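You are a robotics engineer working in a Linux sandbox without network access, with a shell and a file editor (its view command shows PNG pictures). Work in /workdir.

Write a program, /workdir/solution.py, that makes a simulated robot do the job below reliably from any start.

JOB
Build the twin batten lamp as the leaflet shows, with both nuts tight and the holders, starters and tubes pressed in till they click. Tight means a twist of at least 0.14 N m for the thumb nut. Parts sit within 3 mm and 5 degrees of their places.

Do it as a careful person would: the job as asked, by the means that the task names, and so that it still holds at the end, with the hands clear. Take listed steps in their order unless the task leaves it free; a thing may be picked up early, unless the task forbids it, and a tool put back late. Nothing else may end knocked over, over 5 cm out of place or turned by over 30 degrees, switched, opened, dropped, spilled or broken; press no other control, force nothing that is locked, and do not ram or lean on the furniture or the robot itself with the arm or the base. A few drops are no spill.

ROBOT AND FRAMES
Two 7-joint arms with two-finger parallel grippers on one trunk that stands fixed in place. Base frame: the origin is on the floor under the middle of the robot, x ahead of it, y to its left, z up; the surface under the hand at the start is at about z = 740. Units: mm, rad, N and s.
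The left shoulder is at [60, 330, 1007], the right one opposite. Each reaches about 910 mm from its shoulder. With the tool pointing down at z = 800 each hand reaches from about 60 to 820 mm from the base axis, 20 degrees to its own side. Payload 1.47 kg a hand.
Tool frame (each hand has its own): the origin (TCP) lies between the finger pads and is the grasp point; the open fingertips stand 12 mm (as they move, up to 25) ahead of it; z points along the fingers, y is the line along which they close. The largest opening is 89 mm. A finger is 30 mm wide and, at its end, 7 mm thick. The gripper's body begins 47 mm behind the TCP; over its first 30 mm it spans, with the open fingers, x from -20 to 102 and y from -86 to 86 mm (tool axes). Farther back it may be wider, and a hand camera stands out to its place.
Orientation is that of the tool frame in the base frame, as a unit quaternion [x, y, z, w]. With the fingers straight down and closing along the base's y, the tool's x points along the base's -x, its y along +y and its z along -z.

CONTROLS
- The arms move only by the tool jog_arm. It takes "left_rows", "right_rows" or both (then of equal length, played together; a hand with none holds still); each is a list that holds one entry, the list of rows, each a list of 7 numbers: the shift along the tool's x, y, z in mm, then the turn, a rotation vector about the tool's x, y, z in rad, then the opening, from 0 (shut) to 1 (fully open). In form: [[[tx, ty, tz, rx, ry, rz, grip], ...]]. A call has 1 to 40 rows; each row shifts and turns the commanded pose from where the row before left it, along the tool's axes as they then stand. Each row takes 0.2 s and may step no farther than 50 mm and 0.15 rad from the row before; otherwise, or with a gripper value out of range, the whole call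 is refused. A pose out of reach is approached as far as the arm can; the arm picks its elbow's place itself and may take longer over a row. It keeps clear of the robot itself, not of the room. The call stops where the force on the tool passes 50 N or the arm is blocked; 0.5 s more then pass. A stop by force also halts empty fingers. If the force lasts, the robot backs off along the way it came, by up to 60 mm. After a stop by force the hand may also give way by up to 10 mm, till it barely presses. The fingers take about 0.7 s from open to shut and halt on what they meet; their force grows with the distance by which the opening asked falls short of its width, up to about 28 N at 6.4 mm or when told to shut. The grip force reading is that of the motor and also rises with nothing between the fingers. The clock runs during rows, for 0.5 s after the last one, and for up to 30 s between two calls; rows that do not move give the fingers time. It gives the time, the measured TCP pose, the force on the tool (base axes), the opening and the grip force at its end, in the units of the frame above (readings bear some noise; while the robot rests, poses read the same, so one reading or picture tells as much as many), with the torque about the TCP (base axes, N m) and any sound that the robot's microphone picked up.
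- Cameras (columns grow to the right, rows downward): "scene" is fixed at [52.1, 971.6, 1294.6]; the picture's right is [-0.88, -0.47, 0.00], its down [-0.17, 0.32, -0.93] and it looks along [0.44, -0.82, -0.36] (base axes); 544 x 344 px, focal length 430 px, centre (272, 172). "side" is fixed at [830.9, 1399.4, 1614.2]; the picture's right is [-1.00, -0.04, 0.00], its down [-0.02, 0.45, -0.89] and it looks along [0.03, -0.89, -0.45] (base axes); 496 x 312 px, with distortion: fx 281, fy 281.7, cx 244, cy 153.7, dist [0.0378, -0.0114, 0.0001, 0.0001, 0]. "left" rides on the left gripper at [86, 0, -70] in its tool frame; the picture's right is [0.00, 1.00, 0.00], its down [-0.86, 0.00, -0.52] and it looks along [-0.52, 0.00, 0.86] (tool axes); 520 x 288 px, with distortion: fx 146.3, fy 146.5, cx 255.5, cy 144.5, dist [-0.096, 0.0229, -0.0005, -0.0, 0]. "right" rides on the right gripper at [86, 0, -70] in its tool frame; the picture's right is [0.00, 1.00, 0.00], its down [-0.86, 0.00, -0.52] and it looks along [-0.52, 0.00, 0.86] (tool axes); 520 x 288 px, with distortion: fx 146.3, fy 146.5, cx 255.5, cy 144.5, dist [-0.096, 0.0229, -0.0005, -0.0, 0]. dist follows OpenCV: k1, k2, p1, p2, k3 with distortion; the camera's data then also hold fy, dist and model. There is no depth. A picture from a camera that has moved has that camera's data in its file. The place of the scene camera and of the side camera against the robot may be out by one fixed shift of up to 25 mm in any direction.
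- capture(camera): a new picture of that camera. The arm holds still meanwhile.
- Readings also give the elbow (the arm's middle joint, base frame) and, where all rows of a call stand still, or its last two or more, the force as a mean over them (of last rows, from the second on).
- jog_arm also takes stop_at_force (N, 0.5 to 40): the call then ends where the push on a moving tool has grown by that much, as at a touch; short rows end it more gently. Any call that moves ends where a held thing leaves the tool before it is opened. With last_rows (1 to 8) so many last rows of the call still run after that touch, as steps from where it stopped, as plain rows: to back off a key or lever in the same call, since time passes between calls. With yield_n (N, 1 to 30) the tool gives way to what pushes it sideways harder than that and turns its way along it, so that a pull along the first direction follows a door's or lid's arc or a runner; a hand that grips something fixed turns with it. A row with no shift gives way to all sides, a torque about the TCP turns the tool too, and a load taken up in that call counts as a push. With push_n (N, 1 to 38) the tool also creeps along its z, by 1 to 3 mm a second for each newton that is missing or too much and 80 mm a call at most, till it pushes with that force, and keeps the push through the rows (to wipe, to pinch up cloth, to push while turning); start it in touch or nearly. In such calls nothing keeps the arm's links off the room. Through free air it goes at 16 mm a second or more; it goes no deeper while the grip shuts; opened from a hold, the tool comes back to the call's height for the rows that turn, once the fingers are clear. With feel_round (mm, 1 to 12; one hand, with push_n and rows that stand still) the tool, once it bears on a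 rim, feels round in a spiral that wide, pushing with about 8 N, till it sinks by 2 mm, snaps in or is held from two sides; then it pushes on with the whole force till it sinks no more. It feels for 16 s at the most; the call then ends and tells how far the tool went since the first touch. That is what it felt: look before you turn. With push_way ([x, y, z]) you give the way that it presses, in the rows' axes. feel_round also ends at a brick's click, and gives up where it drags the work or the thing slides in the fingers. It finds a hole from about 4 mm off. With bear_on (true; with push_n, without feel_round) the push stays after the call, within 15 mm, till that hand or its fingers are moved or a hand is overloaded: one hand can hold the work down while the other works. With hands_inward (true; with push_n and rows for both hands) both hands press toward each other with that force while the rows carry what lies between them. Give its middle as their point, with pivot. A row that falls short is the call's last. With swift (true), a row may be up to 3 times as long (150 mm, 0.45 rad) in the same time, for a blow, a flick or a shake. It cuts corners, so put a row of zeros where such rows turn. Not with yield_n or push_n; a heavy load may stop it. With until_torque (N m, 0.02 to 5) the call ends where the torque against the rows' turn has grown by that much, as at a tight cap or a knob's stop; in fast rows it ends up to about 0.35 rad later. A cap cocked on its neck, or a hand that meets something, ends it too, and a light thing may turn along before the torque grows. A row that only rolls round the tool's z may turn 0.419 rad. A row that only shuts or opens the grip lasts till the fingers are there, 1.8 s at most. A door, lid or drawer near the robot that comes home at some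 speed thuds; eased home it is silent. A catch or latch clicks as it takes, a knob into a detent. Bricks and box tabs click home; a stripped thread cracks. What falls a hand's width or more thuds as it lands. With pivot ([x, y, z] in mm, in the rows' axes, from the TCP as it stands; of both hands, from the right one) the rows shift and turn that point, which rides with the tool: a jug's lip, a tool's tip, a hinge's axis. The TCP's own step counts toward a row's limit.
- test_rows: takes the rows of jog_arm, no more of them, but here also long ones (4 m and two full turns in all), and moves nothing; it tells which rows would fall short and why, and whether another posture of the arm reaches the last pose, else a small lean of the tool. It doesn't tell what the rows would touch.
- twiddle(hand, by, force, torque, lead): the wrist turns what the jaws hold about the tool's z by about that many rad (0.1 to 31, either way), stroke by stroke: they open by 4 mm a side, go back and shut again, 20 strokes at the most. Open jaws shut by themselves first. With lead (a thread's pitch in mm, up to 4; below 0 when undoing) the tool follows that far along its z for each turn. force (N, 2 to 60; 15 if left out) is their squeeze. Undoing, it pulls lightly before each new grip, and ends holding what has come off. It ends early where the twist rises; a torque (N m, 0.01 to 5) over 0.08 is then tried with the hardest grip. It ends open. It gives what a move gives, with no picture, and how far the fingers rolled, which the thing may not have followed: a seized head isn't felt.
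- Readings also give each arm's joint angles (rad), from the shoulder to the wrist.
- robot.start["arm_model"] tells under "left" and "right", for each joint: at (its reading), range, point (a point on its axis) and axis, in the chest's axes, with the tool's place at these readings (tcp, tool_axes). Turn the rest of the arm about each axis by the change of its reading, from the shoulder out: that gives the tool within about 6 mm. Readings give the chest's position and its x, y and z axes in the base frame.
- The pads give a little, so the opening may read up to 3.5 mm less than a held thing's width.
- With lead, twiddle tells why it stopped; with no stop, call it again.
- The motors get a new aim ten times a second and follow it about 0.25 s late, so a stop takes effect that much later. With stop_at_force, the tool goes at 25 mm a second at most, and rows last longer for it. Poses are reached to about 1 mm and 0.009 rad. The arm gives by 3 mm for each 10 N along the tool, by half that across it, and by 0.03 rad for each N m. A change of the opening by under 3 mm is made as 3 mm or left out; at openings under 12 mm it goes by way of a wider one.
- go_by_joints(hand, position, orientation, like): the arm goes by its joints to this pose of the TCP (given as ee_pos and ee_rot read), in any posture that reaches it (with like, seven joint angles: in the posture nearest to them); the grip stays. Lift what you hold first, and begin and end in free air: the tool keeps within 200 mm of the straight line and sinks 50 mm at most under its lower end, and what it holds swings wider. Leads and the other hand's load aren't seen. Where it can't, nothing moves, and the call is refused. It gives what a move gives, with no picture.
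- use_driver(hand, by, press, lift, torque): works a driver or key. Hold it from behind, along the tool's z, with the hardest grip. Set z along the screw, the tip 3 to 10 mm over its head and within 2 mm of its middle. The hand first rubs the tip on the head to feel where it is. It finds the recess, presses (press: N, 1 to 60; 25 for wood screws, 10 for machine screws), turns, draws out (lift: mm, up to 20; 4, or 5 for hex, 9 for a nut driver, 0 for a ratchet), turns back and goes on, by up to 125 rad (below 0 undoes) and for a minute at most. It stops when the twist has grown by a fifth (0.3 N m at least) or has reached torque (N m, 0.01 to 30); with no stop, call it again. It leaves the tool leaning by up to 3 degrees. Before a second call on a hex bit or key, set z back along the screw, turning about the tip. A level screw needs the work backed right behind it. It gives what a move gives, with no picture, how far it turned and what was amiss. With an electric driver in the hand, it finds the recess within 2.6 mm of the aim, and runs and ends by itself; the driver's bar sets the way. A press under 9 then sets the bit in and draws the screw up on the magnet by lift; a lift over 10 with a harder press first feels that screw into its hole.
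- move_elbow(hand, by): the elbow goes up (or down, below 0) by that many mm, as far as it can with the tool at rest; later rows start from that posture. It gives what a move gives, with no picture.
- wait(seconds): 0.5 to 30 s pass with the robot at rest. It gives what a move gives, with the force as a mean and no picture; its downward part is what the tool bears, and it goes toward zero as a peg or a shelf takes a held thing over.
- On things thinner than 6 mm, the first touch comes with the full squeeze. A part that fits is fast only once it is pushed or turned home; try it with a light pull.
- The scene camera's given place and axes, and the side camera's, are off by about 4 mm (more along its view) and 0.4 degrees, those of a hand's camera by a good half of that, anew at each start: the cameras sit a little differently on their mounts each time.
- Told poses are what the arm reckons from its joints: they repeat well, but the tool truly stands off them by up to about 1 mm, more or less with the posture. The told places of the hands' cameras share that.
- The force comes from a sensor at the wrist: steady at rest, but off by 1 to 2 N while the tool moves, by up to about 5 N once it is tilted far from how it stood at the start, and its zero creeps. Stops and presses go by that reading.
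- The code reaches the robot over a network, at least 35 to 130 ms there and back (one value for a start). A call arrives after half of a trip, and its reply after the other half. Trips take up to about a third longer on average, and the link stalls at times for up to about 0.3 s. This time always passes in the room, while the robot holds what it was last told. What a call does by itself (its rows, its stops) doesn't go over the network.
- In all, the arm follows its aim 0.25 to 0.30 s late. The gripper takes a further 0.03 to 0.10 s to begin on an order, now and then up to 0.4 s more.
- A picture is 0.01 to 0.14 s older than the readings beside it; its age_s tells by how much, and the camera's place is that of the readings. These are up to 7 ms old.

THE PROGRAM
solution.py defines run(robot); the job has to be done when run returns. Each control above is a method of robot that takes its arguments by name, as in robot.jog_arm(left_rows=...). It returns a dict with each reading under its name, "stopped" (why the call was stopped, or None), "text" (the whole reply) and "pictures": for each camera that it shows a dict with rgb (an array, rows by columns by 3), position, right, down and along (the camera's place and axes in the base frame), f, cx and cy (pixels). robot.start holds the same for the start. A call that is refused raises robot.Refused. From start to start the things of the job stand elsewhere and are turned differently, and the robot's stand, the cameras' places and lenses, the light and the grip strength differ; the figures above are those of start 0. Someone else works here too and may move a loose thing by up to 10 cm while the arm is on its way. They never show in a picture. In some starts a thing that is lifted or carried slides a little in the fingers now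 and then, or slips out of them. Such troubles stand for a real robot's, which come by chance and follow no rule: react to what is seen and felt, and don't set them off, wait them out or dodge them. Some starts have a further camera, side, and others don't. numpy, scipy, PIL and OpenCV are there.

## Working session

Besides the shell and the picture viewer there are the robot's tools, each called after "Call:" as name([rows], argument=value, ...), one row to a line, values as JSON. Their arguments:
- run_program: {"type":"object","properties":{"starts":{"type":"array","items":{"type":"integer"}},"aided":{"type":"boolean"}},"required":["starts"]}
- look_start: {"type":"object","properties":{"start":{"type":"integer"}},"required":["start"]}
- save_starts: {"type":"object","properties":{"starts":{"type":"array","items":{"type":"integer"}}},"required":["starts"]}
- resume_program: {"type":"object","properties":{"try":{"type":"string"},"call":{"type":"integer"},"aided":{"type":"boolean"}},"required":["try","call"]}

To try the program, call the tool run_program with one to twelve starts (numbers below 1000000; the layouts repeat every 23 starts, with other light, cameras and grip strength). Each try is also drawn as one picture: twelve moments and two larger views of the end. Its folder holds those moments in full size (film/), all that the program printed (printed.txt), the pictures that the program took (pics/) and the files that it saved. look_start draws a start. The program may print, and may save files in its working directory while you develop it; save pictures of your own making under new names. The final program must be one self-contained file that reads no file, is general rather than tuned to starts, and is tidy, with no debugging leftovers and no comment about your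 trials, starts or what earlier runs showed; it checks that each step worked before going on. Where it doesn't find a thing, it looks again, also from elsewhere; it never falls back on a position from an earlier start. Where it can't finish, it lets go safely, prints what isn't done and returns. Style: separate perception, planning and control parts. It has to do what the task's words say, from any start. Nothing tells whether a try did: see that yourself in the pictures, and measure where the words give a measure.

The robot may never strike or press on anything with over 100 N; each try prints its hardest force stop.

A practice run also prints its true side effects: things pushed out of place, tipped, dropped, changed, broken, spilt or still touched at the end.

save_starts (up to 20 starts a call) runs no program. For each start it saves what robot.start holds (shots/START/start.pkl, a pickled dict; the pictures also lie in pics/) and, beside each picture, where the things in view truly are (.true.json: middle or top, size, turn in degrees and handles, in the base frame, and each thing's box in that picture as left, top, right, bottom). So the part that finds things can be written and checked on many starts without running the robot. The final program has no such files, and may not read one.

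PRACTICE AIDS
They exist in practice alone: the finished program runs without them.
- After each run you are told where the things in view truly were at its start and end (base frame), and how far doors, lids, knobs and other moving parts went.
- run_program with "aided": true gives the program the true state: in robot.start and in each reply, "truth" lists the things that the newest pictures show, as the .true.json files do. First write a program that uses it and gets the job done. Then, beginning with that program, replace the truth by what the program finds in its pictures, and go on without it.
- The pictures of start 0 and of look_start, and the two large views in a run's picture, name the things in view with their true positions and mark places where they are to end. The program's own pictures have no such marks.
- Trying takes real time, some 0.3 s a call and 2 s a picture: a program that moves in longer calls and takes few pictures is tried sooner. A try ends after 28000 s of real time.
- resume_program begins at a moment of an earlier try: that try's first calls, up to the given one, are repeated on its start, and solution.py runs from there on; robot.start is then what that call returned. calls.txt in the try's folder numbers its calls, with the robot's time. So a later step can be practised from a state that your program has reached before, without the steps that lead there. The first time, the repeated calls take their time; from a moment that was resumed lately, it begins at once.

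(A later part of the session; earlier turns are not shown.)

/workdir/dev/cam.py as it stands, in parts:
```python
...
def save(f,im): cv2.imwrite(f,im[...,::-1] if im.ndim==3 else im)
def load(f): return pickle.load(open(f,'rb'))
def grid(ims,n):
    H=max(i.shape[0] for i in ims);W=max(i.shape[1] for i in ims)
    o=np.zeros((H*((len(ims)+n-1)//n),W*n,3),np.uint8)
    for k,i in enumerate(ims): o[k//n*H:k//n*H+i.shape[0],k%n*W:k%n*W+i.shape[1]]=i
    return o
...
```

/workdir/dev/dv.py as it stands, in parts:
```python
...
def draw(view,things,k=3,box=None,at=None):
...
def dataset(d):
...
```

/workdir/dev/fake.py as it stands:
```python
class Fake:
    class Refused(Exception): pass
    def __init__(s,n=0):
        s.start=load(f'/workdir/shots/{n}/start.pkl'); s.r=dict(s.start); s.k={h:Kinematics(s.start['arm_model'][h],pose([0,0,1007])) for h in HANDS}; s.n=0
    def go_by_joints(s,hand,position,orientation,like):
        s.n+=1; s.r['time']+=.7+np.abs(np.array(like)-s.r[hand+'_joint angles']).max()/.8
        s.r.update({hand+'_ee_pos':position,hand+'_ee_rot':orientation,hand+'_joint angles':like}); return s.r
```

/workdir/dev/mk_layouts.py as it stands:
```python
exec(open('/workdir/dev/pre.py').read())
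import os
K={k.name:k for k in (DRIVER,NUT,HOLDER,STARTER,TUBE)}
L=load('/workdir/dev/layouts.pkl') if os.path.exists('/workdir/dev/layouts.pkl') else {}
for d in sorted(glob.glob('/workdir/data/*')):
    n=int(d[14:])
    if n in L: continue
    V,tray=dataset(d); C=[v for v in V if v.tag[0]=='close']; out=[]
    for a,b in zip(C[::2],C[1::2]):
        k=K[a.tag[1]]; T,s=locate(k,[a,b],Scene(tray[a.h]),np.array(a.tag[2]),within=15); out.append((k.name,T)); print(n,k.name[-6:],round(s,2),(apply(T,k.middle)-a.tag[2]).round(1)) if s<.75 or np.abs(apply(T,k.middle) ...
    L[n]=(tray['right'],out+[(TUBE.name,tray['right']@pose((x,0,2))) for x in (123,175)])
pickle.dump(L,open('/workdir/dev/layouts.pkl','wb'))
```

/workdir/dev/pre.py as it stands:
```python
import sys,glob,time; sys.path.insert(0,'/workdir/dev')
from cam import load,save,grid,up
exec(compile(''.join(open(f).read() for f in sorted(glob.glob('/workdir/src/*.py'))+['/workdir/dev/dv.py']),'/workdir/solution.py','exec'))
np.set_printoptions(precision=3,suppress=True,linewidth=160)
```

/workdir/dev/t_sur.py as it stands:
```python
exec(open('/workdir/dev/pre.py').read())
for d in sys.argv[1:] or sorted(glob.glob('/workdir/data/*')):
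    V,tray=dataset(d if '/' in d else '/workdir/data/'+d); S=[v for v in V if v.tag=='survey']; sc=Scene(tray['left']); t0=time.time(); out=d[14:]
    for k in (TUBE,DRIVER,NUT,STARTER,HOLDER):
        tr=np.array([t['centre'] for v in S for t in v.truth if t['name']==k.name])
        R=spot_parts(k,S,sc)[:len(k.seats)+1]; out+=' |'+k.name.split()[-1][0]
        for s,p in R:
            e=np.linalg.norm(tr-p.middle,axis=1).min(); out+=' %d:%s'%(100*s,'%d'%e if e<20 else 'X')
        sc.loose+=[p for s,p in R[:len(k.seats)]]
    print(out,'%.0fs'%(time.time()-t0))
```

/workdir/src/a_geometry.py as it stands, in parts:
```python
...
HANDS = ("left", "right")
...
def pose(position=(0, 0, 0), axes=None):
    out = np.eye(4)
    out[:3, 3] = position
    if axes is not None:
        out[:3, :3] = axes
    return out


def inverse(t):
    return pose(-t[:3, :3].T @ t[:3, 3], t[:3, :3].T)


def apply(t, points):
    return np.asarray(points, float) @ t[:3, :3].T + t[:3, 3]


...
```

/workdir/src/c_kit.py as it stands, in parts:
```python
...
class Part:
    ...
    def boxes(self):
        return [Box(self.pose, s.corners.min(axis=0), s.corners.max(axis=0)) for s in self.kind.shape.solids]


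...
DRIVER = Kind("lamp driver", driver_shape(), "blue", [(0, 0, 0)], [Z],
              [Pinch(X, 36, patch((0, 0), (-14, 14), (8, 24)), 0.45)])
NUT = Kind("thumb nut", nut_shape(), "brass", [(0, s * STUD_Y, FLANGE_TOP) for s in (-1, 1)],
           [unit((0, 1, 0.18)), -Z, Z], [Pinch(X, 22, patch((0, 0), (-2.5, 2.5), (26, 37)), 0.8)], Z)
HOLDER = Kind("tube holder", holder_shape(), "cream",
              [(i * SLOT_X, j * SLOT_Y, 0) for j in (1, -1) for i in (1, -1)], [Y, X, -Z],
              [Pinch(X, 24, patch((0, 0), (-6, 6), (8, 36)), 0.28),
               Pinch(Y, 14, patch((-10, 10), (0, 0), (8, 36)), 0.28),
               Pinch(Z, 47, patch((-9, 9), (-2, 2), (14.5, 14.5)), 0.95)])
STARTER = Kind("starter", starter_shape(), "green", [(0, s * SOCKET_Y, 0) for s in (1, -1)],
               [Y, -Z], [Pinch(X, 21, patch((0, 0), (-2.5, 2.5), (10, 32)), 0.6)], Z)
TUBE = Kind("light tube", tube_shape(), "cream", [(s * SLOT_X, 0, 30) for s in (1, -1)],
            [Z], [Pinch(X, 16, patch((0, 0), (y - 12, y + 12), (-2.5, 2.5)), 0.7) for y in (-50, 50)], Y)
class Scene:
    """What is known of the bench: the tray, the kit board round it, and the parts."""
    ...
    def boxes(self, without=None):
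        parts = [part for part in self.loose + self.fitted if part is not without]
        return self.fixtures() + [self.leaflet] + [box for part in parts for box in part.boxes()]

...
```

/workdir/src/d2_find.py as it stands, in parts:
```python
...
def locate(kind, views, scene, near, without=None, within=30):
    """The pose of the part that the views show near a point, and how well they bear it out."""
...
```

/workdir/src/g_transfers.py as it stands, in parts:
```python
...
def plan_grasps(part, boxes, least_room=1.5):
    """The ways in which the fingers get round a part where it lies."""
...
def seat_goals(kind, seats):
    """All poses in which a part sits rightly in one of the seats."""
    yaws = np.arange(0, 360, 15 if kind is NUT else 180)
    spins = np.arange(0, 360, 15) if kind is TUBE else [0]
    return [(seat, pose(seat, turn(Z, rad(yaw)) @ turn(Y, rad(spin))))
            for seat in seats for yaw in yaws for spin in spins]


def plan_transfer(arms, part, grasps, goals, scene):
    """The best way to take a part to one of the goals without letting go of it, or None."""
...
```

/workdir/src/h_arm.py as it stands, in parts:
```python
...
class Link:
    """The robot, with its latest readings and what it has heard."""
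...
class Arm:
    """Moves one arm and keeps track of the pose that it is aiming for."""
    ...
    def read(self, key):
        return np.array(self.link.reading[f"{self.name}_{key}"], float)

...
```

Call:
run_program(starts=[0,5,7,11,14,16,17,20,21,22], aided=true)

```text
start 0: the program ran to its end; ended at 84 s after 69 calls; force stops 0; side effects: none; picture: runs/011_start0/film.png
truly, at the start (base frame, mm): lamp driver middle [416.0, 386.0, 764.0], turned 149.0 degrees; thumb nut middle [584.0, 476.0, 764.0], turned 110.0 degrees; thumb nut middle [620.0, 369.0, 764.0], turned 58.0 degrees; tube holder middle [404.0, -128.0, 747.0], turned 40.0 degrees; tube holder middle [441.0, -359.0, 761.0], turned 124.0 degrees; tube holder middle [461.0, -311.0, 761.0], turned 52.0 degrees; tube holder middle [421.0, -169.0, 747.0], turned -89.0 degrees; starter middle [648.0, -281.0, 765.0], turned -117.0 degrees; starter middle [686.0, -190.0, 765.0], turned -141.0 degrees; light tube middle [668.0, 60.0, 770.0], turned -90.0 degrees; light tube middle [720.0, 60.0, 770.0], turned -90.0 degrees; batten tray middle [545.0, 60.0, 767.0], turned -90.0 degrees; batten kit board middle [600.0, 60.0, 755.0], turned -90.0 degrees
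truly, at the end (base frame, mm): lamp driver middle [416.0, 386.0, 764.0], turned 149.0 degrees; thumb nut middle [584.0, 476.0, 764.0], turned 110.0 degrees; thumb nut middle [620.0, 369.0, 764.0], turned 58.0 degrees; tube holder middle [404.0, -128.0, 747.0], turned 40.0 degrees; tube holder middle [421.0, -169.0, 747.0], turned -89.0 degrees; starter middle [686.0, -190.0, 765.0], turned -141.0 degrees; light tube middle [668.0, 60.0, 770.0], turned -90.0 degrees; light tube middle [720.0, 60.0, 770.0], turned -90.0 degrees; batten tray middle [545.0, 60.0, 767.0], turned -90.0 degrees; batten kit board middle [600.0, 60.0, 755.0], turned -90.0 degrees
[547.12  60.77 764.41  -0.     0.    -0.  ] 0.9480753258282796
left [545.43  61.33 768.17   0.    -0.    -0.  ] [ 85.72   0.23 -73.22] [146.2 146.4] [255.1 143.7] [0.97 0.94 0.98]
right [545.28  59.68 767.79  -0.    -0.    -0.  ] [ 87.32  -2.49 -70.86] [146.2 146.4] [254.89 143.85] [0.98 0.96 0.98]
real 94.34640884399414

start 5: the program ran to its end; ended at 76 s after 69 calls; force stops 0; side effects: none; picture: runs/011_start5/film.png
truly, at the start (base frame, mm): lamp driver middle [540.0, 279.0, 767.0], turned 96.0 degrees; thumb nut middle [657.0, 317.0, 764.0], turned 104.0 degrees; thumb nut middle [723.0, 449.0, 764.0], turned 51.0 degrees; tube holder middle [507.0, -101.0, 747.0], turned -56.0 degrees; tube holder middle [544.0, -268.0, 761.0], turned 126.0 degrees; tube holder middle [557.0, -134.0, 761.0], turned -118.0 degrees; tube holder middle [624.0, -286.0, 761.0], turned -126.0 degrees; starter middle [708.0, -254.0, 765.0], turned 128.0 degrees; starter middle [749.0, -136.0, 765.0], turned 168.0 degrees; light tube middle [768.0, 110.0, 770.0], turned -90.0 degrees; light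 tube middle [820.0, 110.0, 770.0], turned -90.0 degrees; batten tray middle [645.0, 110.0, 767.0], turned -90.0 degrees; batten kit board middle [700.0, 110.0, 755.0], turned -90.0 degrees
truly, at the end (base frame, mm): lamp driver middle [540.0, 279.0, 767.0], turned 96.0 degrees; thumb nut middle [657.0, 317.0, 764.0], turned 104.0 degrees; thumb nut middle [723.0, 449.0, 764.0], turned 51.0 degrees; tube holder middle [507.0, -101.0, 747.0], turned -56.0 degrees; tube holder middle [544.0, -268.0, 761.0], turned 126.0 degrees; tube holder middle [557.0, -134.0, 761.0], turned -118.0 degrees; tube holder middle [624.0, -286.0, 761.0], turned -126.0 degrees; starter middle [708.0, -254.0, 765.0], turned 128.0 degrees; starter middle [749.0, -136.0, 765.0], turned 168.0 degrees; light tube middle [768.0, 110.0, 770.0], turned -90.0 degrees; light tube middle [820.0, 110.0, 770.0], turned -90.0 degrees; batten tray middle [645.0, 110.0, 767.0], turned -90.0 degrees; batten kit board middle [700.0, 110.0, 755.0], turned -90.0 degrees
[646.7  108.44 768.3   -0.    -0.    -0.  ] 0.9433756171374564
left [645.21 109.56 768.18   0.    -0.    -0.  ] [ 85.01  -1.11 -70.86] [146.3 146.5] [255.06 143.95] [0.98 0.94 0.98]
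right [644.9  109.86 767.68  -0.    -0.     0.  ] [ 89.19  -0.81 -69.47] [146.21 146.41] [254.93 143.95] [0.95 0.96 0.96]
real 85.28700470924377

start 7: the program ran to its end; ended at 80 s after 69 calls; force stops 0; side effects: none; picture: runs/011_start7/film.png
truly, at the start (base frame, mm): lamp driver middle [561.0, 406.0, 767.0], turned 92.0 degrees; thumb nut middle [635.0, 418.0, 764.0], turned -176.0 degrees; thumb nut middle [705.0, 338.0, 764.0], turned 155.0 degrees; tube holder middle [588.0, -208.0, 761.0], turned -90.0 degrees; tube holder middle [507.0, -336.0, 761.0], turned 113.0 degrees; tube holder middle [443.0, -57.0, 747.0], turned -117.0 degrees; tube holder middle [496.0, -163.0, 761.0], turned -54.0 degrees; starter middle [718.0, -202.0, 765.0], turned 134.0 degrees; starter middle [677.0, -312.0, 765.0], turned 130.0 degrees; light tube middle [718.0, 60.0, 770.0], turned -90.0 degrees; light tube middle [770.0, 60.0, 770.0], turned -90.0 degrees
truly, at the end (base frame, mm): lamp driver middle [561.0, 406.0, 767.0], turned 92.0 degrees; thumb nut middle [635.0, 418.0, 764.0], turned -176.0 degrees; thumb nut middle [705.0, 338.0, 764.0], turned 155.0 degrees; tube holder middle [443.0, -57.0, 747.0], turned -117.0 degrees; tube holder middle [496.0, -163.0, 761.0], turned -54.0 degrees; light tube middle [718.0, 60.0, 770.0], turned -90.0 degrees; light tube middle [770.0, 60.0, 770.0], turned -90.0 degrees; batten tray middle [595.0, 60.0, 767.0], turned -90.0 degrees; batten kit board middle [650.0, 60.0, 755.0], turned -90.0 degrees
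[593.12  57.99 769.    -0.     0.    -0.01] 0.8095772047692678
left [593.83  59.06 768.11  -0.     0.    -0.01] [ 84.15  -1.13 -70.8 ] [146.28 146.48] [255.1  144.01] [0.96 0.92 0.94]
right [595.03  60.15 770.05  -0.    -0.     0.01] [ 86.89  -0.7  -74.77] [146.16 146.36] [254.86 144.16] [0.95 0.91 0.93]
real 81.41342687606812

start 11: the program ran to its end; ended at 76 s after 70 calls; force stops 0; side effects: none; picture: runs/011_start11/film.png
truly, at the start (base frame, mm): lamp driver middle [461.0, 274.0, 767.0], turned 20.0 degrees; thumb nut middle [558.0, 171.0, 764.0], turned -20.0 degrees; thumb nut middle [598.0, 334.0, 764.0], turned -155.0 degrees; tube holder middle [467.0, -408.0, 761.0], turned 76.0 degrees; tube holder middle [445.0, -368.0, 761.0], turned 160.0 degrees; tube holder middle [445.0, -334.0, 761.0], turned -155.0 degrees; tube holder middle [539.0, -429.0, 761.0], turned -61.0 degrees; starter middle [630.0, -316.0, 765.0], turned 145.0 degrees; starter middle [648.0, -264.0, 765.0], turned 67.0 degrees; light tube middle [668.0, -40.0, 770.0], turned -90.0 degrees; light tube middle [720.0, -40.0, 770.0], turned -90.0 degrees; batten tray middle [545.0, -40.0, 767.0], turned -90.0 degrees; batten kit board middle [600.0, -40.0, 755.0], turned -90.0 degrees
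truly, at the end (base frame, mm): lamp driver middle [461.0, 274.0, 767.0], turned 20.0 degrees; thumb nut middle [558.0, 171.0, 764.0], turned -20.0 degrees; thumb nut middle [598.0, 334.0, 764.0], turned -155.0 degrees; tube holder middle [467.0, -408.0, 761.0], turned 76.0 degrees; tube holder middle [445.0, -368.0, 761.0], turned 160.0 degrees; tube holder middle [445.0, -334.0, 761.0], turned -155.0 degrees; tube holder middle [539.0, -429.0, 761.0], turned -61.0 degrees; starter middle [630.0, -316.0, 765.0], turned 145.0 degrees; starter middle [648.0, -264.0, 765.0], turned 67.0 degrees; light tube middle [668.0, -40.0, 770.0], turned -90.0 degrees; light tube middle [720.0, -40.0, 770.0], turned -90.0 degrees; batten kit board middle [600.0, -40.0, 755.0], turned -90.0 degrees; batten tray middle [545.0, -40.0, 767.0], turned -90.0 degrees; batten leaflet middle [872.0, -16.0, 873.0], turned -90.0 degrees
[545.68 -42.83 768.97  -0.     0.    -0.  ] 0.9371205949120968
left [545.42 -40.19 767.66  -0.    -0.    -0.  ] [ 84.43   0.44 -69.51] [146.3 146.5] [255.13 143.73] [0.97 0.96 0.97]
right [545.24 -39.82 768.42  -0.    -0.    -0.01] [ 87.67  -0.61 -73.83] [146.22 146.42] [255.06 143.68] [0.93 0.89 0.93]
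real 78.09465718269348

start 14: the program ran to its end; ended at 79 s after 70 calls; force stops 0; side effects: none; picture: runs/011_start14/film.png
truly, at the start (base frame, mm): lamp driver middle [467.0, 301.0, 764.0], turned -31.0 degrees; thumb nut middle [603.0, 285.0, 763.0], turned 116.0 degrees; thumb nut middle [656.0, 403.0, 763.0], turned -173.0 degrees; tube holder middle [458.0, -7.0, 747.0], turned -38.0 degrees; tube holder middle [475.0, -250.0, 757.0], turned -180.0 degrees; tube holder middle [456.0, -62.0, 747.0], turned -170.0 degrees; tube holder middle [503.0, -325.0, 761.0], turned 80.0 degrees; starter middle [630.0, -191.0, 764.0], turned 165.0 degrees; starter middle [681.0, -244.0, 764.0], turned 109.0 degrees; light tube middle [718.0, 10.0, 770.0], turned -90.0 degrees; light tube middle [770.0, 10.0, 770.0], turned -90.0 degrees; batten tray middle [595.0, 10.0, 767.0], turned -90.0 degrees; batten kit board middle [650.0, 10.0, 755.0], turned -90.0 degrees
truly, at the end (base frame, mm): lamp driver middle [467.0, 301.0, 764.0], turned -31.0 degrees; thumb nut middle [603.0, 285.0, 763.0], turned 116.0 degrees; thumb nut middle [656.0, 403.0, 763.0], turned -173.0 degrees; tube holder middle [458.0, -7.0, 747.0], turned -38.0 degrees; tube holder middle [475.0, -250.0, 757.0], turned -180.0 degrees; tube holder middle [457.0, -148.0, 747.0], turned -151.0 degrees; starter middle [681.0, -244.0, 764.0], turned 109.0 degrees; light tube middle [718.0, 10.0, 770.0], turned -90.0 degrees; light tube middle [770.0, 10.0, 770.0], turned -90.0 degrees; batten tray middle [595.0, 10.0, 767.0], turned -90.0 degrees; batten kit board middle [650.0, 10.0, 755.0], turned -90.0 degrees
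[593.39  11.95 768.77   0.    -0.     0.  ] 0.9295732140579474
left [595.43  10.94 767.67  -0.    -0.     0.  ] [ 85.46  -1.57 -68.64] [146.33 146.53] [254.85 143.82] [0.96 0.93 0.97]
right [595.07   9.59 767.62  -0.     0.    -0.  ] [ 84.24   2.5  -68.91] [146.33 146.53] [254.84 143.99] [0.97 0.96 0.96]
real 89.19967126846313

start 16: the program ran to its end; ended at 77 s after 69 calls; force stops 0; side effects: none; picture: runs/011_start16/film.png
truly, at the start (base frame, mm): lamp driver middle [564.0, 406.0, 767.0], turned -176.0 degrees; thumb nut middle [647.0, 515.0, 763.0], turned -168.0 degrees; thumb nut middle [747.0, 495.0, 763.0], turned -116.0 degrees; tube holder middle [503.0, -86.0, 747.0], turned 157.0 degrees; tube holder middle [566.0, -168.0, 761.0], turned -96.0 degrees; tube holder middle [542.0, -26.0, 761.0], turned -113.0 degrees; tube holder middle [512.0, -216.0, 747.0], turned 36.0 degrees; starter middle [763.0, -180.0, 764.0], turned -128.0 degrees; starter middle [687.0, -236.0, 764.0], turned -2.0 degrees; light tube middle [768.0, 110.0, 770.0], turned -90.0 degrees; light tube middle [820.0, 110.0, 770.0], turned -90.0 degrees; batten tray middle [645.0, 110.0, 767.0], turned -90.0 degrees
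truly, at the end (base frame, mm): lamp driver middle [564.0, 406.0, 767.0], turned -176.0 degrees; thumb nut middle [647.0, 515.0, 763.0], turned -168.0 degrees; thumb nut middle [747.0, 495.0, 763.0], turned -116.0 degrees; tube holder middle [503.0, -86.0, 747.0], turned 157.0 degrees; tube holder middle [566.0, -168.0, 761.0], turned -96.0 degrees; tube holder middle [542.0, -26.0, 761.0], turned -113.0 degrees; tube holder middle [512.0, -216.0, 747.0], turned 36.0 degrees; starter middle [763.0, -180.0, 764.0], turned -128.0 degrees; starter middle [687.0, -236.0, 764.0], turned -2.0 degrees; light tube middle [768.0, 110.0, 770.0], turned -90.0 degrees; light tube middle [820.0, 110.0, 770.0], turned -90.0 degrees; batten tray middle [645.0, 110.0, 767.0], turned -90.0 degrees; batten kit board middle [700.0, 110.0, 755.0], turned -90.0 degrees
[642.63 110.93 766.51   0.     0.    -0.  ] 0.9447238848434986
left [644.36 110.41 767.15   0.     0.    -0.  ] [ 85.92  -0.43 -70.89] [146.23 146.43] [254.93 144.02] [0.96 0.94 0.97]
right [645.5  110.05 767.8    0.    -0.    -0.  ] [ 87.27  -0.39 -71.59] [146.26 146.46] [254.95 143.97] [0.91 0.91 0.93]
real 87.80949139595032

start 17: the program ran to its end; ended at 82 s after 70 calls; force stops 0; side effects: none; picture: runs/011_start17/film.png
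truly, at the start (base frame, mm): lamp driver middle [417.0, 437.0, 764.0], turned -40.0 degrees; thumb nut middle [641.0, 365.0, 764.0], turned -95.0 degrees; thumb nut middle [701.0, 365.0, 764.0], turned 143.0 degrees; tube holder middle [411.0, 55.0, 747.0], turned 1.0 degrees; tube holder middle [469.0, -177.0, 761.0], turned -79.0 degrees; tube holder middle [398.0, -189.0, 747.0], turned -141.0 degrees; tube holder middle [459.0, -296.0, 761.0], turned 140.0 degrees; starter middle [623.0, -200.0, 765.0], turned 94.0 degrees; starter middle [694.0, -195.0, 765.0], turned 173.0 degrees; light tube middle [668.0, 110.0, 770.0], turned -90.0 degrees; light tube middle [720.0, 110.0, 770.0], turned -90.0 degrees; batten tray middle [545.0, 110.0, 767.0], turned -90.0 degrees; batten kit board middle [600.0, 110.0, 755.0], turned -90.0 degrees
truly, at the end (base frame, mm): lamp driver middle [417.0, 437.0, 764.0], turned -40.0 degrees; thumb nut middle [641.0, 365.0, 764.0], turned -95.0 degrees; thumb nut middle [701.0, 365.0, 764.0], turned 143.0 degrees; tube holder middle [411.0, 55.0, 747.0], turned 1.0 degrees; tube holder middle [469.0, -177.0, 761.0], turned -79.0 degrees; tube holder middle [398.0, -189.0, 747.0], turned -141.0 degrees; tube holder middle [459.0, -296.0, 761.0], turned 140.0 degrees; starter middle [623.0, -200.0, 765.0], turned 94.0 degrees; starter middle [694.0, -195.0, 765.0], turned 173.0 degrees; light tube middle [668.0, 110.0, 770.0], turned -90.0 degrees; light tube middle [720.0, 110.0, 770.0], turned -90.0 degrees; batten tray middle [545.0, 110.0, 767.0], turned -90.0 degrees; batten kit board middle [600.0, 110.0, 755.0], turned -90.0 degrees
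[547.95 108.14 771.15  -0.     0.    -0.  ] 0.9447123011824338
left [545.16 109.63 768.03   0.    -0.    -0.  ] [ 84.35   1.1  -66.97] [146.38 146.58] [255.05 143.85] [0.98 0.96 0.98]
right [545.05 109.87 767.72  -0.    -0.     0.  ] [ 85.48  -0.89 -70.6 ] [146.24 146.44] [254.83 143.86] [0.97 0.94 0.98]
real 93.15454602241516

start 20: the program ran to its end; ended at 76 s after 70 calls; force stops 0; side effects: none; picture: runs/011_start20/film.png
truly, at the start (base frame, mm): lamp driver middle [517.0, 250.0, 767.0], turned 36.0 degrees; thumb nut middle [766.0, 249.0, 764.0], turned -139.0 degrees; thumb nut middle [654.0, 246.0, 764.0], turned 145.0 degrees; tube holder middle [461.0, -80.0, 747.0], turned -46.0 degrees; tube holder middle [456.0, -196.0, 747.0], turned -85.0 degrees; tube holder middle [581.0, -318.0, 761.0], turned -92.0 degrees; tube holder middle [511.0, -247.0, 761.0], turned -123.0 degrees; starter middle [734.0, -308.0, 765.0], turned 141.0 degrees; starter middle [651.0, -212.0, 765.0], turned 173.0 degrees; light tube middle [718.0, 10.0, 770.0], turned -90.0 degrees; light tube middle [770.0, 10.0, 770.0], turned -90.0 degrees; batten tray middle [595.0, 10.0, 767.0], turned -90.0 degrees; batten kit board middle [650.0, 10.0, 755.0], turned -90.0 degrees
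truly, at the end (base frame, mm): lamp driver middle [517.0, 250.0, 767.0], turned 36.0 degrees; thumb nut middle [766.0, 249.0, 764.0], turned -139.0 degrees; thumb nut middle [654.0, 246.0, 764.0], turned 145.0 degrees; tube holder middle [461.0, -80.0, 747.0], turned -46.0 degrees; tube holder middle [456.0, -196.0, 747.0], turned -85.0 degrees; tube holder middle [581.0, -318.0, 761.0], turned -92.0 degrees; tube holder middle [511.0, -247.0, 761.0], turned -123.0 degrees; starter middle [734.0, -308.0, 765.0], turned 141.0 degrees; starter middle [651.0, -212.0, 765.0], turned 173.0 degrees; light tube middle [718.0, 10.0, 770.0], turned -90.0 degrees; light tube middle [770.0, 10.0, 770.0], turned -90.0 degrees; batten tray middle [595.0, 10.0, 767.0], turned -90.0 degrees; batten kit board middle [650.0, 10.0, 755.0], turned -90.0 degrees; batten leaflet middle [920.0, 10.0, 873.0], turned -90.0 degrees
[597.45   9.03 769.77  -0.    -0.    -0.  ] 0.9533854548129613
left [594.95  10.48 767.55   0.    -0.     0.  ] [ 83.9    0.06 -67.95] [146.35 146.55] [255.08 143.7 ] [0.97 0.96 0.98]
right [594.79  10.44 768.08   0.    -0.    -0.  ] [ 86.36   2.73 -71.24] [146.28 146.48] [254.95 144.11] [0.98 0.95 0.98]
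real 87.97412157058716

start 21: the program ran to its end; ended at 82 s after 70 calls; force stops 0; side effects: none; picture: runs/011_start21/film.png
truly, at the start (base frame, mm): lamp driver middle [521.0, 327.0, 767.0], turned -101.0 degrees; thumb nut middle [614.0, 473.0, 764.0], turned -56.0 degrees; thumb nut middle [639.0, 390.0, 764.0], turned 25.0 degrees; tube holder middle [509.0, -313.0, 761.0], turned -128.0 degrees; tube holder middle [593.0, -338.0, 761.0], turned -52.0 degrees; tube holder middle [455.0, -45.0, 747.0], turned 166.0 degrees; tube holder middle [500.0, -271.0, 761.0], turned -152.0 degrees; starter middle [700.0, -188.0, 765.0], turned 99.0 degrees; starter middle [748.0, -234.0, 765.0], turned -106.0 degrees; light tube middle [718.0, 60.0, 770.0], turned -90.0 degrees; light tube middle [770.0, 60.0, 770.0], turned -90.0 degrees; batten tray middle [595.0, 60.0, 767.0], turned -90.0 degrees; batten kit board middle [650.0, 60.0, 755.0], turned -90.0 degrees
truly, at the end (base frame, mm): lamp driver middle [521.0, 327.0, 767.0], turned -101.0 degrees; thumb nut middle [614.0, 473.0, 764.0], turned -56.0 degrees; thumb nut middle [639.0, 390.0, 764.0], turned 25.0 degrees; tube holder middle [509.0, -313.0, 761.0], turned -128.0 degrees; tube holder middle [593.0, -338.0, 761.0], turned -52.0 degrees; tube holder middle [455.0, -45.0, 747.0], turned 166.0 degrees; tube holder middle [500.0, -271.0, 761.0], turned -152.0 degrees; starter middle [700.0, -188.0, 765.0], turned 99.0 degrees; starter middle [748.0, -234.0, 765.0], turned -106.0 degrees; light tube middle [718.0, 60.0, 770.0], turned -90.0 degrees; light tube middle [770.0, 60.0, 770.0], turned -90.0 degrees; batten tray middle [595.0, 60.0, 767.0], turned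 -90.0 degrees; batten kit board middle [650.0, 60.0, 755.0], turned -90.0 degrees
[592.56  55.12 767.09  -0.    -0.    -0.01] 0.9588150365979824
left [594.74  59.44 768.38  -0.    -0.    -0.  ] [ 87.25  -2.64 -70.76] [146.28 146.48] [254.96 143.79] [0.97 0.96 0.98]
right [594.13  60.73 767.35  -0.    -0.     0.  ] [ 87.51  -1.43 -70.65] [146.21 146.41] [254.93 144.02] [0.93 0.87 0.9 ]
real 92.07831120491028

start 22: the program ran to its end; ended at 88 s after 70 calls; force stops 0; side effects: none; picture: runs/011_start22/film.png
truly, at the start (base frame, mm): lamp driver middle [486.0, 346.0, 767.0], turned -73.0 degrees; thumb nut middle [674.0, 248.0, 764.0], turned -127.0 degrees; thumb nut middle [598.0, 436.0, 762.0], turned 131.0 degrees; tube holder middle [492.0, -77.0, 761.0], turned 170.0 degrees; tube holder middle [515.0, -396.0, 761.0], turned -95.0 degrees; tube holder middle [456.0, -283.0, 747.0], turned -53.0 degrees; tube holder middle [463.0, -204.0, 747.0], turned -105.0 degrees; starter middle [621.0, -203.0, 765.0], turned -170.0 degrees; starter middle [686.0, -332.0, 765.0], turned 174.0 degrees; light tube middle [718.0, 10.0, 770.0], turned -90.0 degrees; light tube middle [770.0, 10.0, 770.0], turned -90.0 degrees; batten tray middle [595.0, 10.0, 767.0], turned -90.0 degrees; batten kit board middle [650.0, 10.0, 755.0], turned -90.0 degrees
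truly, at the end (base frame, mm): lamp driver middle [486.0, 346.0, 767.0], turned -73.0 degrees; thumb nut middle [674.0, 248.0, 764.0], turned -127.0 degrees; thumb nut middle [598.0, 436.0, 762.0], turned 131.0 degrees; tube holder middle [492.0, -77.0, 761.0], turned 170.0 degrees; tube holder middle [456.0, -283.0, 747.0], turned -53.0 degrees; tube holder middle [390.0, -156.0, 747.0], turned -118.0 degrees; starter middle [621.0, -203.0, 765.0], turned -170.0 degrees; starter middle [686.0, -332.0, 765.0], turned 174.0 degrees; light tube middle [718.0, 10.0, 770.0], turned -90.0 degrees; light tube middle [770.0, 10.0, 770.0], turned -90.0 degrees; batten tray middle [595.0, 10.0, 767.0], turned -90.0 degrees; batten kit board middle [650.0, 10.0, 755.0], turned -90.0 degrees
[592.44  15.38 768.02  -0.     0.    -0.  ] 0.9295257054006553
left [594.33  10.32 768.48  -0.     0.    -0.01] [ 86.8   2.2 -71. ] [146.21 146.41] [254.78 144.05] [0.97 0.97 0.98]
right [594.33   9.92 768.41  -0.     0.     0.  ] [ 81.99  -1.31 -69.45] [146.37 146.57] [254.97 144.01] [0.96 0.96 0.97]
real 98.81209993362427
```

```bash
cd /workdir && for d in runs/011_*; do n=${d##*start}; mkdir -p data/$n; mv $d/cap_*.pkl $d/cal_*.pkl data/$n/ 2>/dev/null; done; python dev/t_sur.py /workdir/data/{0,5,7,11,14,16,17,20,21,22}; python dev/mk_layouts.py
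cat > dev/t_plan.py <<'E'
exec(open('/workdir/dev/pre.py').read()); exec(open('/workdir/dev/fake.py').read())
K={k.name:k for k in (DRIVER,NUT,HOLDER,STARTER,TUBE)}
L=load('/workdir/dev/layouts.pkl')
link=Link(Fake(0)); arms=[Arm(link,h) for h in HANDS]
for n in [int(a) for a in sys.argv[1:]] or sorted(L):
    sc=Scene(L[n][0]); sc.loose=[Part(K[k],T) for k,T in L[n][1]]; out=str(n); t0=time.time()
    for k in K.values():
        seats=list(k.seats); out+=' |'
        for p in [p for p in sc.loose if p.kind is k][::1 if k is TUBE else -1]:
            G=plan_grasps(p,sc.boxes(p)); t=plan_transfer(arms,p,G,seat_goals(k,seats),sc)
            if t:
                a=p.pose@t.grasp.hold; b=t.goal@t.grasp.hold
                out+=' %s%d/%d:%.1f'%(t.arm.name[0],np.degrees(np.arccos(-a[2,2])),np.degrees(np.arccos(-b[2,2])),t.cost); seat,goal=t.seat,t.goal
            else: out+=' NO(%d)'%len(G); seat=seats[0]; goal=pose(seat)
            seats.remove(seat); sc.loose.remove(p); sc.fitted.append(Part(k,sc.tray@goal))
    print(out,'%.0fs'%(time.time()-t0),flush=True)
E
python dev/t_plan.py 0 1 2 3
```

```text
0 |t 79:8 78:8 23:X |d 70:10 43:X |n 80:1 64:0 21:X |s 81:0 78:7 |h 68:0 62:1 60:0 56:12 36:13 3s
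5 |t 83:10 83:8 38:X |d 52:5 43:X |n 75:0 66:0 21:X |s 81:0 80:6 |h 73:0 67:1 63:2 61:2 42:X 3s
7 |t 82:8 79:8 34:X |d 55:3 49:X |n 73:0 65:2 35:X |s 76:8 75:10 |h 65:1 62:0 56:2 50:2 36:X 3s
11 |t 80:10 78:9 27:X |d 58:0 40:X |n 69:1 63:2 23:X |s 79:1 67:9 |h 57:2 57:3 56:4 43:4 35:X 3s
14 |t 85:9 75:9 38:X |d 66:11 35:X |n 80:1 75:2 23:X |s 79:7 68:8 |h 74:0 72:0 66:3 65:8 46:X 3s
16 |t 87:9 81:9 41:X |d 57:3 41:X |n 81:0 58:0 40:X |s 78:9 74:10 |h 74:1 66:1 63:1 53:5 36:X 3s
17 |t 82:10 82:10 38:X |d 57:12 27:X |n 72:0 70:0 31:X |s 78:7 69:11 |h 73:1 72:1 64:2 56:2 37:X 3s
20 |t 82:9 80:9 25:X |d 52:5 31:X |n 73:2 72:1 20:X |s 80:2 73:5 |h 77:0 75:1 71:1 68:1 42:X 3s
21 |t 83:10 81:8 27:X |d 55:1 34:X |n 72:0 58:3 38:X |s 80:8 76:1 |h 71:1 59:1 52:1 51:4 38:X 3s
22 |t 81:9 79:8 23:X |d 67:7 36:X |n 63:1 56:2 20:X |s 76:7 63:2 |h 75:1 71:2 58:2 55:4 37:X 3s
0 mb nut 0.74 [-0.   1.4  0.6]
16 driver 0.75 [-0.2 -0.2 -0.1]
16 tarter 0.7 [-0.1  0.5  1.4]
17 mb nut 0.68 [ 0.5 -1.7 -0.1]
17 mb nut 0.66 [ 0.6 -0.7  0.4]
20 mb nut 0.73 [-0.4  0.2 -0.6]
20 mb nut 0.75 [-0.4 -0.4 -0.4]
22 mb nut 0.63 [1.8 0.8 0.6]
22 mb nut 0.59 [-0.2  0.9  3.4]Traceback (most recent call last):
  File "/workdir/dev/mk_layouts.py", line 10, in <module>
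    k=K[a.tag[1]]; T,s=locate(k,[a,b],Scene(tray[a.h]),np.array(a.tag[2]),within=15); out.append((k.name,T)); print(n,k.name[-6:],round(s,2),(apply(T,k.middle)-a.tag[2]).round(1)) if s<.75 or np.abs(apply(T,k.middle)-a.tag[2]).max()>2 else 0
                                                                                                                                              ~~~~~^^^^^^^^^^^^
  File "/workdir/solution.py", line 66, in apply
    return np.asarray(points, float) @ t[:3, :3].T + t[:3, 3]
                                       ~^^^^^^^^
TypeError: 'NoneType' object is not subscriptable
Traceback (most recent call last):
  File "/workdir/dev/t_plan.py", line 6, in <module>
    sc=Scene(L[n][0]); sc.loose=[Part(K[k],T) for k,T in L[n][1]]; out=str(n); t0=time.time()
             ~^^^
KeyError: 0
```

```bash
cd /workdir && python - <<'E'
s=open('dev/mk_layouts.py').read()
s=s.replace("within=15); out","within=15)\n        if T is None: T,s=locate(k,[a,b],Scene(tray[a.h]),np.array([390.,-156,747]),within=30)\n        if s<.7: ims+=[draw(v,[(k.shape,T)],k=5,box=140) for v in (a,b)]\n        out").replace("for d in sorted","ims=[]\nfor d in sorted")+"save('/tmp/a.png',grid(ims,6))\n"
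open('dev/mk_layouts.py','w').write(s)
E
python dev/mk_layouts.py | tail -8; python dev/t_plan.py 0 1 2 3
```

```text
17 mb nut 0.68 [ 0.5 -1.7 -0.1]
17 mb nut 0.66 [ 0.6 -0.7  0.4]
20 mb nut 0.73 [-0.4  0.2 -0.6]
20 mb nut 0.75 [-0.4 -0.4 -0.4]
22 mb nut 0.63 [1.8 0.8 0.6]
22 mb nut 0.59 [-0.2  0.9  3.4]
22 holder 0.95 [-73.1  47.1   0.7]
7 holder 0.92 [1.3 0.4 2.4]/workdir/dev/t_plan.py:13: RuntimeWarning: invalid value encountered in arccos
  out+=' %s%d/%d:%.1f'%(t.arm.name[0],np.degrees(np.arccos(-a[2,2])),np.degrees(np.arccos(-b[2,2])),t.cost); seat,goal=t.seat,t.goal
Traceback (most recent call last):
  File "/workdir/dev/t_plan.py", line 13, in <module>
    out+=' %s%d/%d:%.1f'%(t.arm.name[0],np.degrees(np.arccos(-a[2,2])),np.degrees(np.arccos(-b[2,2])),t.cost); seat,goal=t.seat,t.goal
         ~~~~~~~~~~~~~~~^~~~~~~~~~~~~~~~~~~~~~~~~~~~~~~~~~~~~~~~~~~~~~~~~~~~~~~~~~~~~~~~~~~~~~~~~~~~~~~~~~~~~
ValueError: cannot convert float NaN to integer
```

View /tmp/a.png

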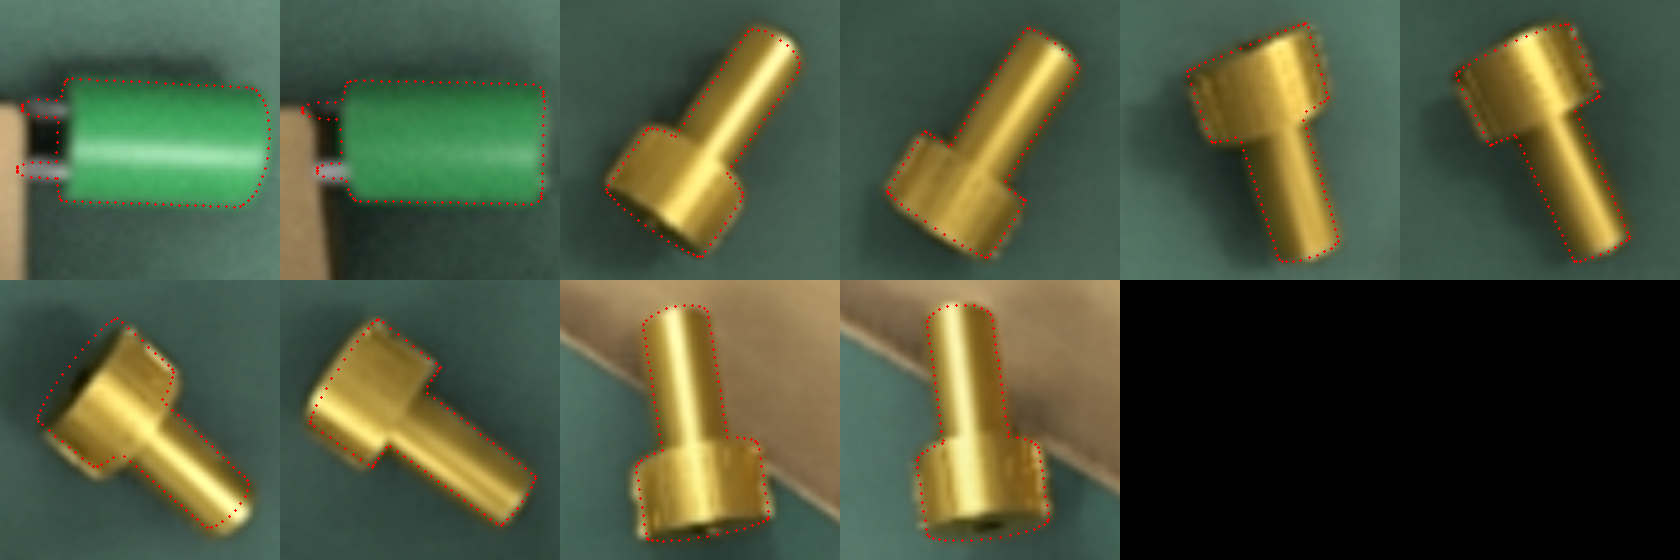

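```bash
cd /workdir && sed -i 's/np.arccos(-a\[2,2\])/angle_between(a[:3,2],-Z)/; s/np.arccos(-b\[2,2\])/angle_between(b[:3,2],-Z)/' dev/t_plan.py; export OMP_NUM_THREADS=1; (python dev/t_plan.py 0 1 2 3 4 5 6 7 8 9 10 > /tmp/p1 2>&1 &  python dev/t_plan.py 11 12 13 14 15 16 17 18 19 20 21 22 >/tmp/p2 2>&1; wait); cat /tmp/p1 /tmp/p2
```

```text
0 | l11/1:0.5 | l18/62:0.1 l18/62:0.6 | NO(0) NO(6) r30/60:2.3 r30/60:1.5 | NO(153) l36/52:4.4 | l0/15:0.1 l15/14:0.3 21s
1 | l0/0:0.2 | l12/62:0.1 l12/68:1.8 | l24/63:1.9 r30/60:2.1 r24/65:3.8 NO(94) | NO(168) NO(148) | l17/17:0.4 l17/9:1.1 23s
2 | l14/3:0.6 | l23/64:1.1 l30/51:1.7 | r27/59:2.1 r30/60:2.5 r42/48:2.7 r36/53:3.4 | NO(140) NO(144) | l17/17:0.9 l30/0:2.6 24s
3 | l0/0:0.2 | l18/68:1.3 l6/73:2.8 | l0/64:1.7 NO(8) NO(6) NO(91) | NO(20) NO(206) | l15/14:0.8 l17/9:3.7 23s
4 | r23/0:0.7 | l18/61:0.1 l30/49:1.3 | l18/72:3.6 NO(0) r30/60:2.1 r30/59:3.4 | NO(141) r36/52:2.6 | r17/17:0.4 r17/9:0.9 23s
5 | l0/0:0.4 | l12/69:0.2 l18/61:0.8 | l24/65:2.0 NO(59) r30/60:2.2 NO(16) | NO(131) NO(138) | l15/14:0.5 l17/9:2.3 22s
6 | l0/0:0.2 | l12/68:0.1 l18/68:1.6 | l24/66:1.7 r42/47:3.5 NO(74) r36/53:2.3 | r42/47:3.9 NO(148) | l9/17:0.3 l17/17:0.6 22s
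7 | l0/0:0.2 | l12/67:0.3 l12/71:3.4 | l24/66:2.0 l24/65:2.3 NO(14) r24/64:2.0 | NO(146) NO(144) | l15/14:0.3 l17/17:0.9 22s
8 | l0/0:0.2 | l12/71:0.4 l12/71:1.2 | NO(0) r24/65:3.4 r30/59:2.1 NO(112) | r42/46:2.3 r38/53:1.6 | l0/14:0.0 l14/15:0.3 22s
9 | l0/0:0.2 | l12/67:0.2 l17/62:1.1 | l18/71:3.3 l24/66:1.9 NO(0) r30/59:2.1 | r36/52:2.1 NO(160) | l15/14:0.4 l17/10:1.3 23s
10 | l0/0:0.2 | l12/67:0.2 l30/49:1.7 | r30/59:2.2 NO(0) r30/60:2.2 r30/60:1.5 | NO(151) r48/38:3.1 | r17/17:0.4 r17/10:1.2 24s
11 | l0/0:0.2 | l18/63:0.3 r18/62:0.5 | r30/59:2.3 r24/65:2.8 NO(0) NO(75) | NO(125) r42/47:2.1 | r9/17:0.1 r15/15:0.4 22s
12 | l0/0:0.2 | l18/62:0.2 l30/50:1.4 | NO(133) l24/66:2.0 NO(0) NO(70) | r36/51:2.0 NO(193) | r9/17:0.1 r14/14:0.4 22s
13 | l0/0:0.2 | l24/58:0.2 l18/63:0.7 | l24/65:2.6 NO(0) r7/60:1.3 r30/59:2.2 | NO(142) NO(170) | l0/15:0.1 l15/14:0.3 23s
14 | l10/1:0.4 | l18/63:0.2 l18/63:1.0 | l24/66:1.9 NO(75) NO(146) r24/65:2.0 | NO(194) NO(169) | l14/15:0.4 l17/9:1.3 23s
15 | l0/0:0.2 | l12/72:1.1 l18/61:0.7 | NO(0) NO(128) NO(0) r30/59:2.2 | NO(88) NO(196) | l0/14:0.1 l14/15:0.3 22s
16 | l0/0:0.2 | l12/67:0.2 l18/63:1.1 | l30/61:1.7 r24/66:2.6 NO(6) r30/59:2.8 | NO(131) r42/51:2.3 | l15/14:0.5 l17/10:2.4 22s
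17 | l11/1:0.5 | l12/72:1.7 l18/63:0.4 | NO(0) l18/70:2.2 r24/65:2.0 r30/60:2.1 | r36/51:2.1 l36/54:3.0 | l0/15:0.0 l9/17:0.3 22s
18 | l0/0:0.2 | l12/70:1.0 NO(184) | l18/72:3.6 NO(74) r24/65:2.4 NO(131) | NO(156) r36/52:5.8 | l17/17:0.4 l17/10:1.1 22s
19 | l12/4:0.6 | l19/70:3.1 l30/52:1.5 | l36/70:2.8 NO(48) r24/65:3.0 r30/60:2.5 | NO(0) NO(172) | l17/17:1.0 r30/0:3.6 22s
20 | l0/0:0.2 | l15/75:3.0 l18/65:1.9 | l24/65:2.0 l18/71:3.0 NO(0) NO(10) | NO(2) NO(158) | l15/14:0.4 l17/10:1.2 23s
21 | l0/0:0.2 | l18/60:0.1 l18/62:0.7 | l24/66:2.3 NO(0) NO(0) r24/66:2.2 | NO(134) NO(180) | l15/14:0.3 l17/9:0.8 24s
22 | l0/0:0.2 | l12/59:0.1 l11/68:1.2 | r24/64:2.0 l24/64:1.8 r30/59:2.3 NO(123) | NO(152) NO(157) | l17/17:0.4 l17/9:1.3 24s
```

```bash
cd /workdir && cat > /tmp/a.py <<'E'
exec(open('/workdir/dev/pre.py').read())
K={k.name:k for k in (DRIVER,NUT,HOLDER,STARTER,TUBE)}
L=load('/workdir/dev/layouts.pkl'); ims=[]
for n in sorted(L):
    sc=Scene(L[n][0]); sc.loose=[Part(K[k],T) for k,T in L[n][1] if k in('tube holder','starter')]
    for k in (HOLDER,STARTER):
      while True:
        R=[(len(plan_grasps(p,sc.boxes(p))),p) for p in sc.loose if p.kind is k]
        ok=[p for c,p in R if c>0]
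        for p in ok: sc.loose.remove(p)
        if not ok: break
      for c,p in R:
        V,_=dataset(f'/workdir/data/{n}'); v=min([v for v in V if v.tag[0]=='close'],key=lambda v:np.linalg.norm(np.array(v.tag[2])-p.middle))
        im=draw(v,[(k.shape,p.pose)],k=3,box=140); cv2.putText(im,str(n),(2,14),0,.5,(255,255,0),1); ims.append(im)
        print(n,apply(inverse(sc.tray),p.middle).round(0),p.pose[:3,2].round(2),[len(plan_grasps(p,sc.boxes(p),r)) for r in (.7,0,-1)]); sc.loose.remove(p)
save('/tmp/a.png',grid(ims,6))
E
python /tmp/a.py
```

```text
0 [-123. -229.  -21.] [-0.02  1.    0.  ] [0, 0, 0]
0 [-141. -187.  -21.] [-0.76 -0.65 -0.01] [125, 127, 128]
8 [-128. -150.  -21.] [-0.4   0.92  0.  ] [0, 2, 42]
9 [-127. -245.  -21.] [-0.26  0.97  0.01] [0, 0, 0]
10 [ -76. -228.   -7.] [ 0.1  -0.99 -0.01] [0, 0, 14]
11 [ -75. -369.   -7.] [-0.28 -0.96 -0.01] [0, 0, 0]
12 [  -7. -296.   -7.] [-0.37 -0.93  0.  ] [0, 0, 0]
13 [  -9. -303.   -7.] [-0.22 -0.97 -0.  ] [0, 0, 0]
15 [  -3. -318.   -7.] [ 0.32 -0.95  0.01] [0, 0, 0]
17 [ -77. -287.   -7.] [-0.21  0.98  0.01] [0, 0, 0]
20 [ -83. -258.   -7.] [0.52 0.85 0.01] [0, 4, 44]
21 [ -86. -373.   -7.] [ 0.59  0.81 -0.01] [5, 46, 108]
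21 [ -95. -331.   -8.] [ 0.85  0.53 -0.01] [113, 133, 136]
```

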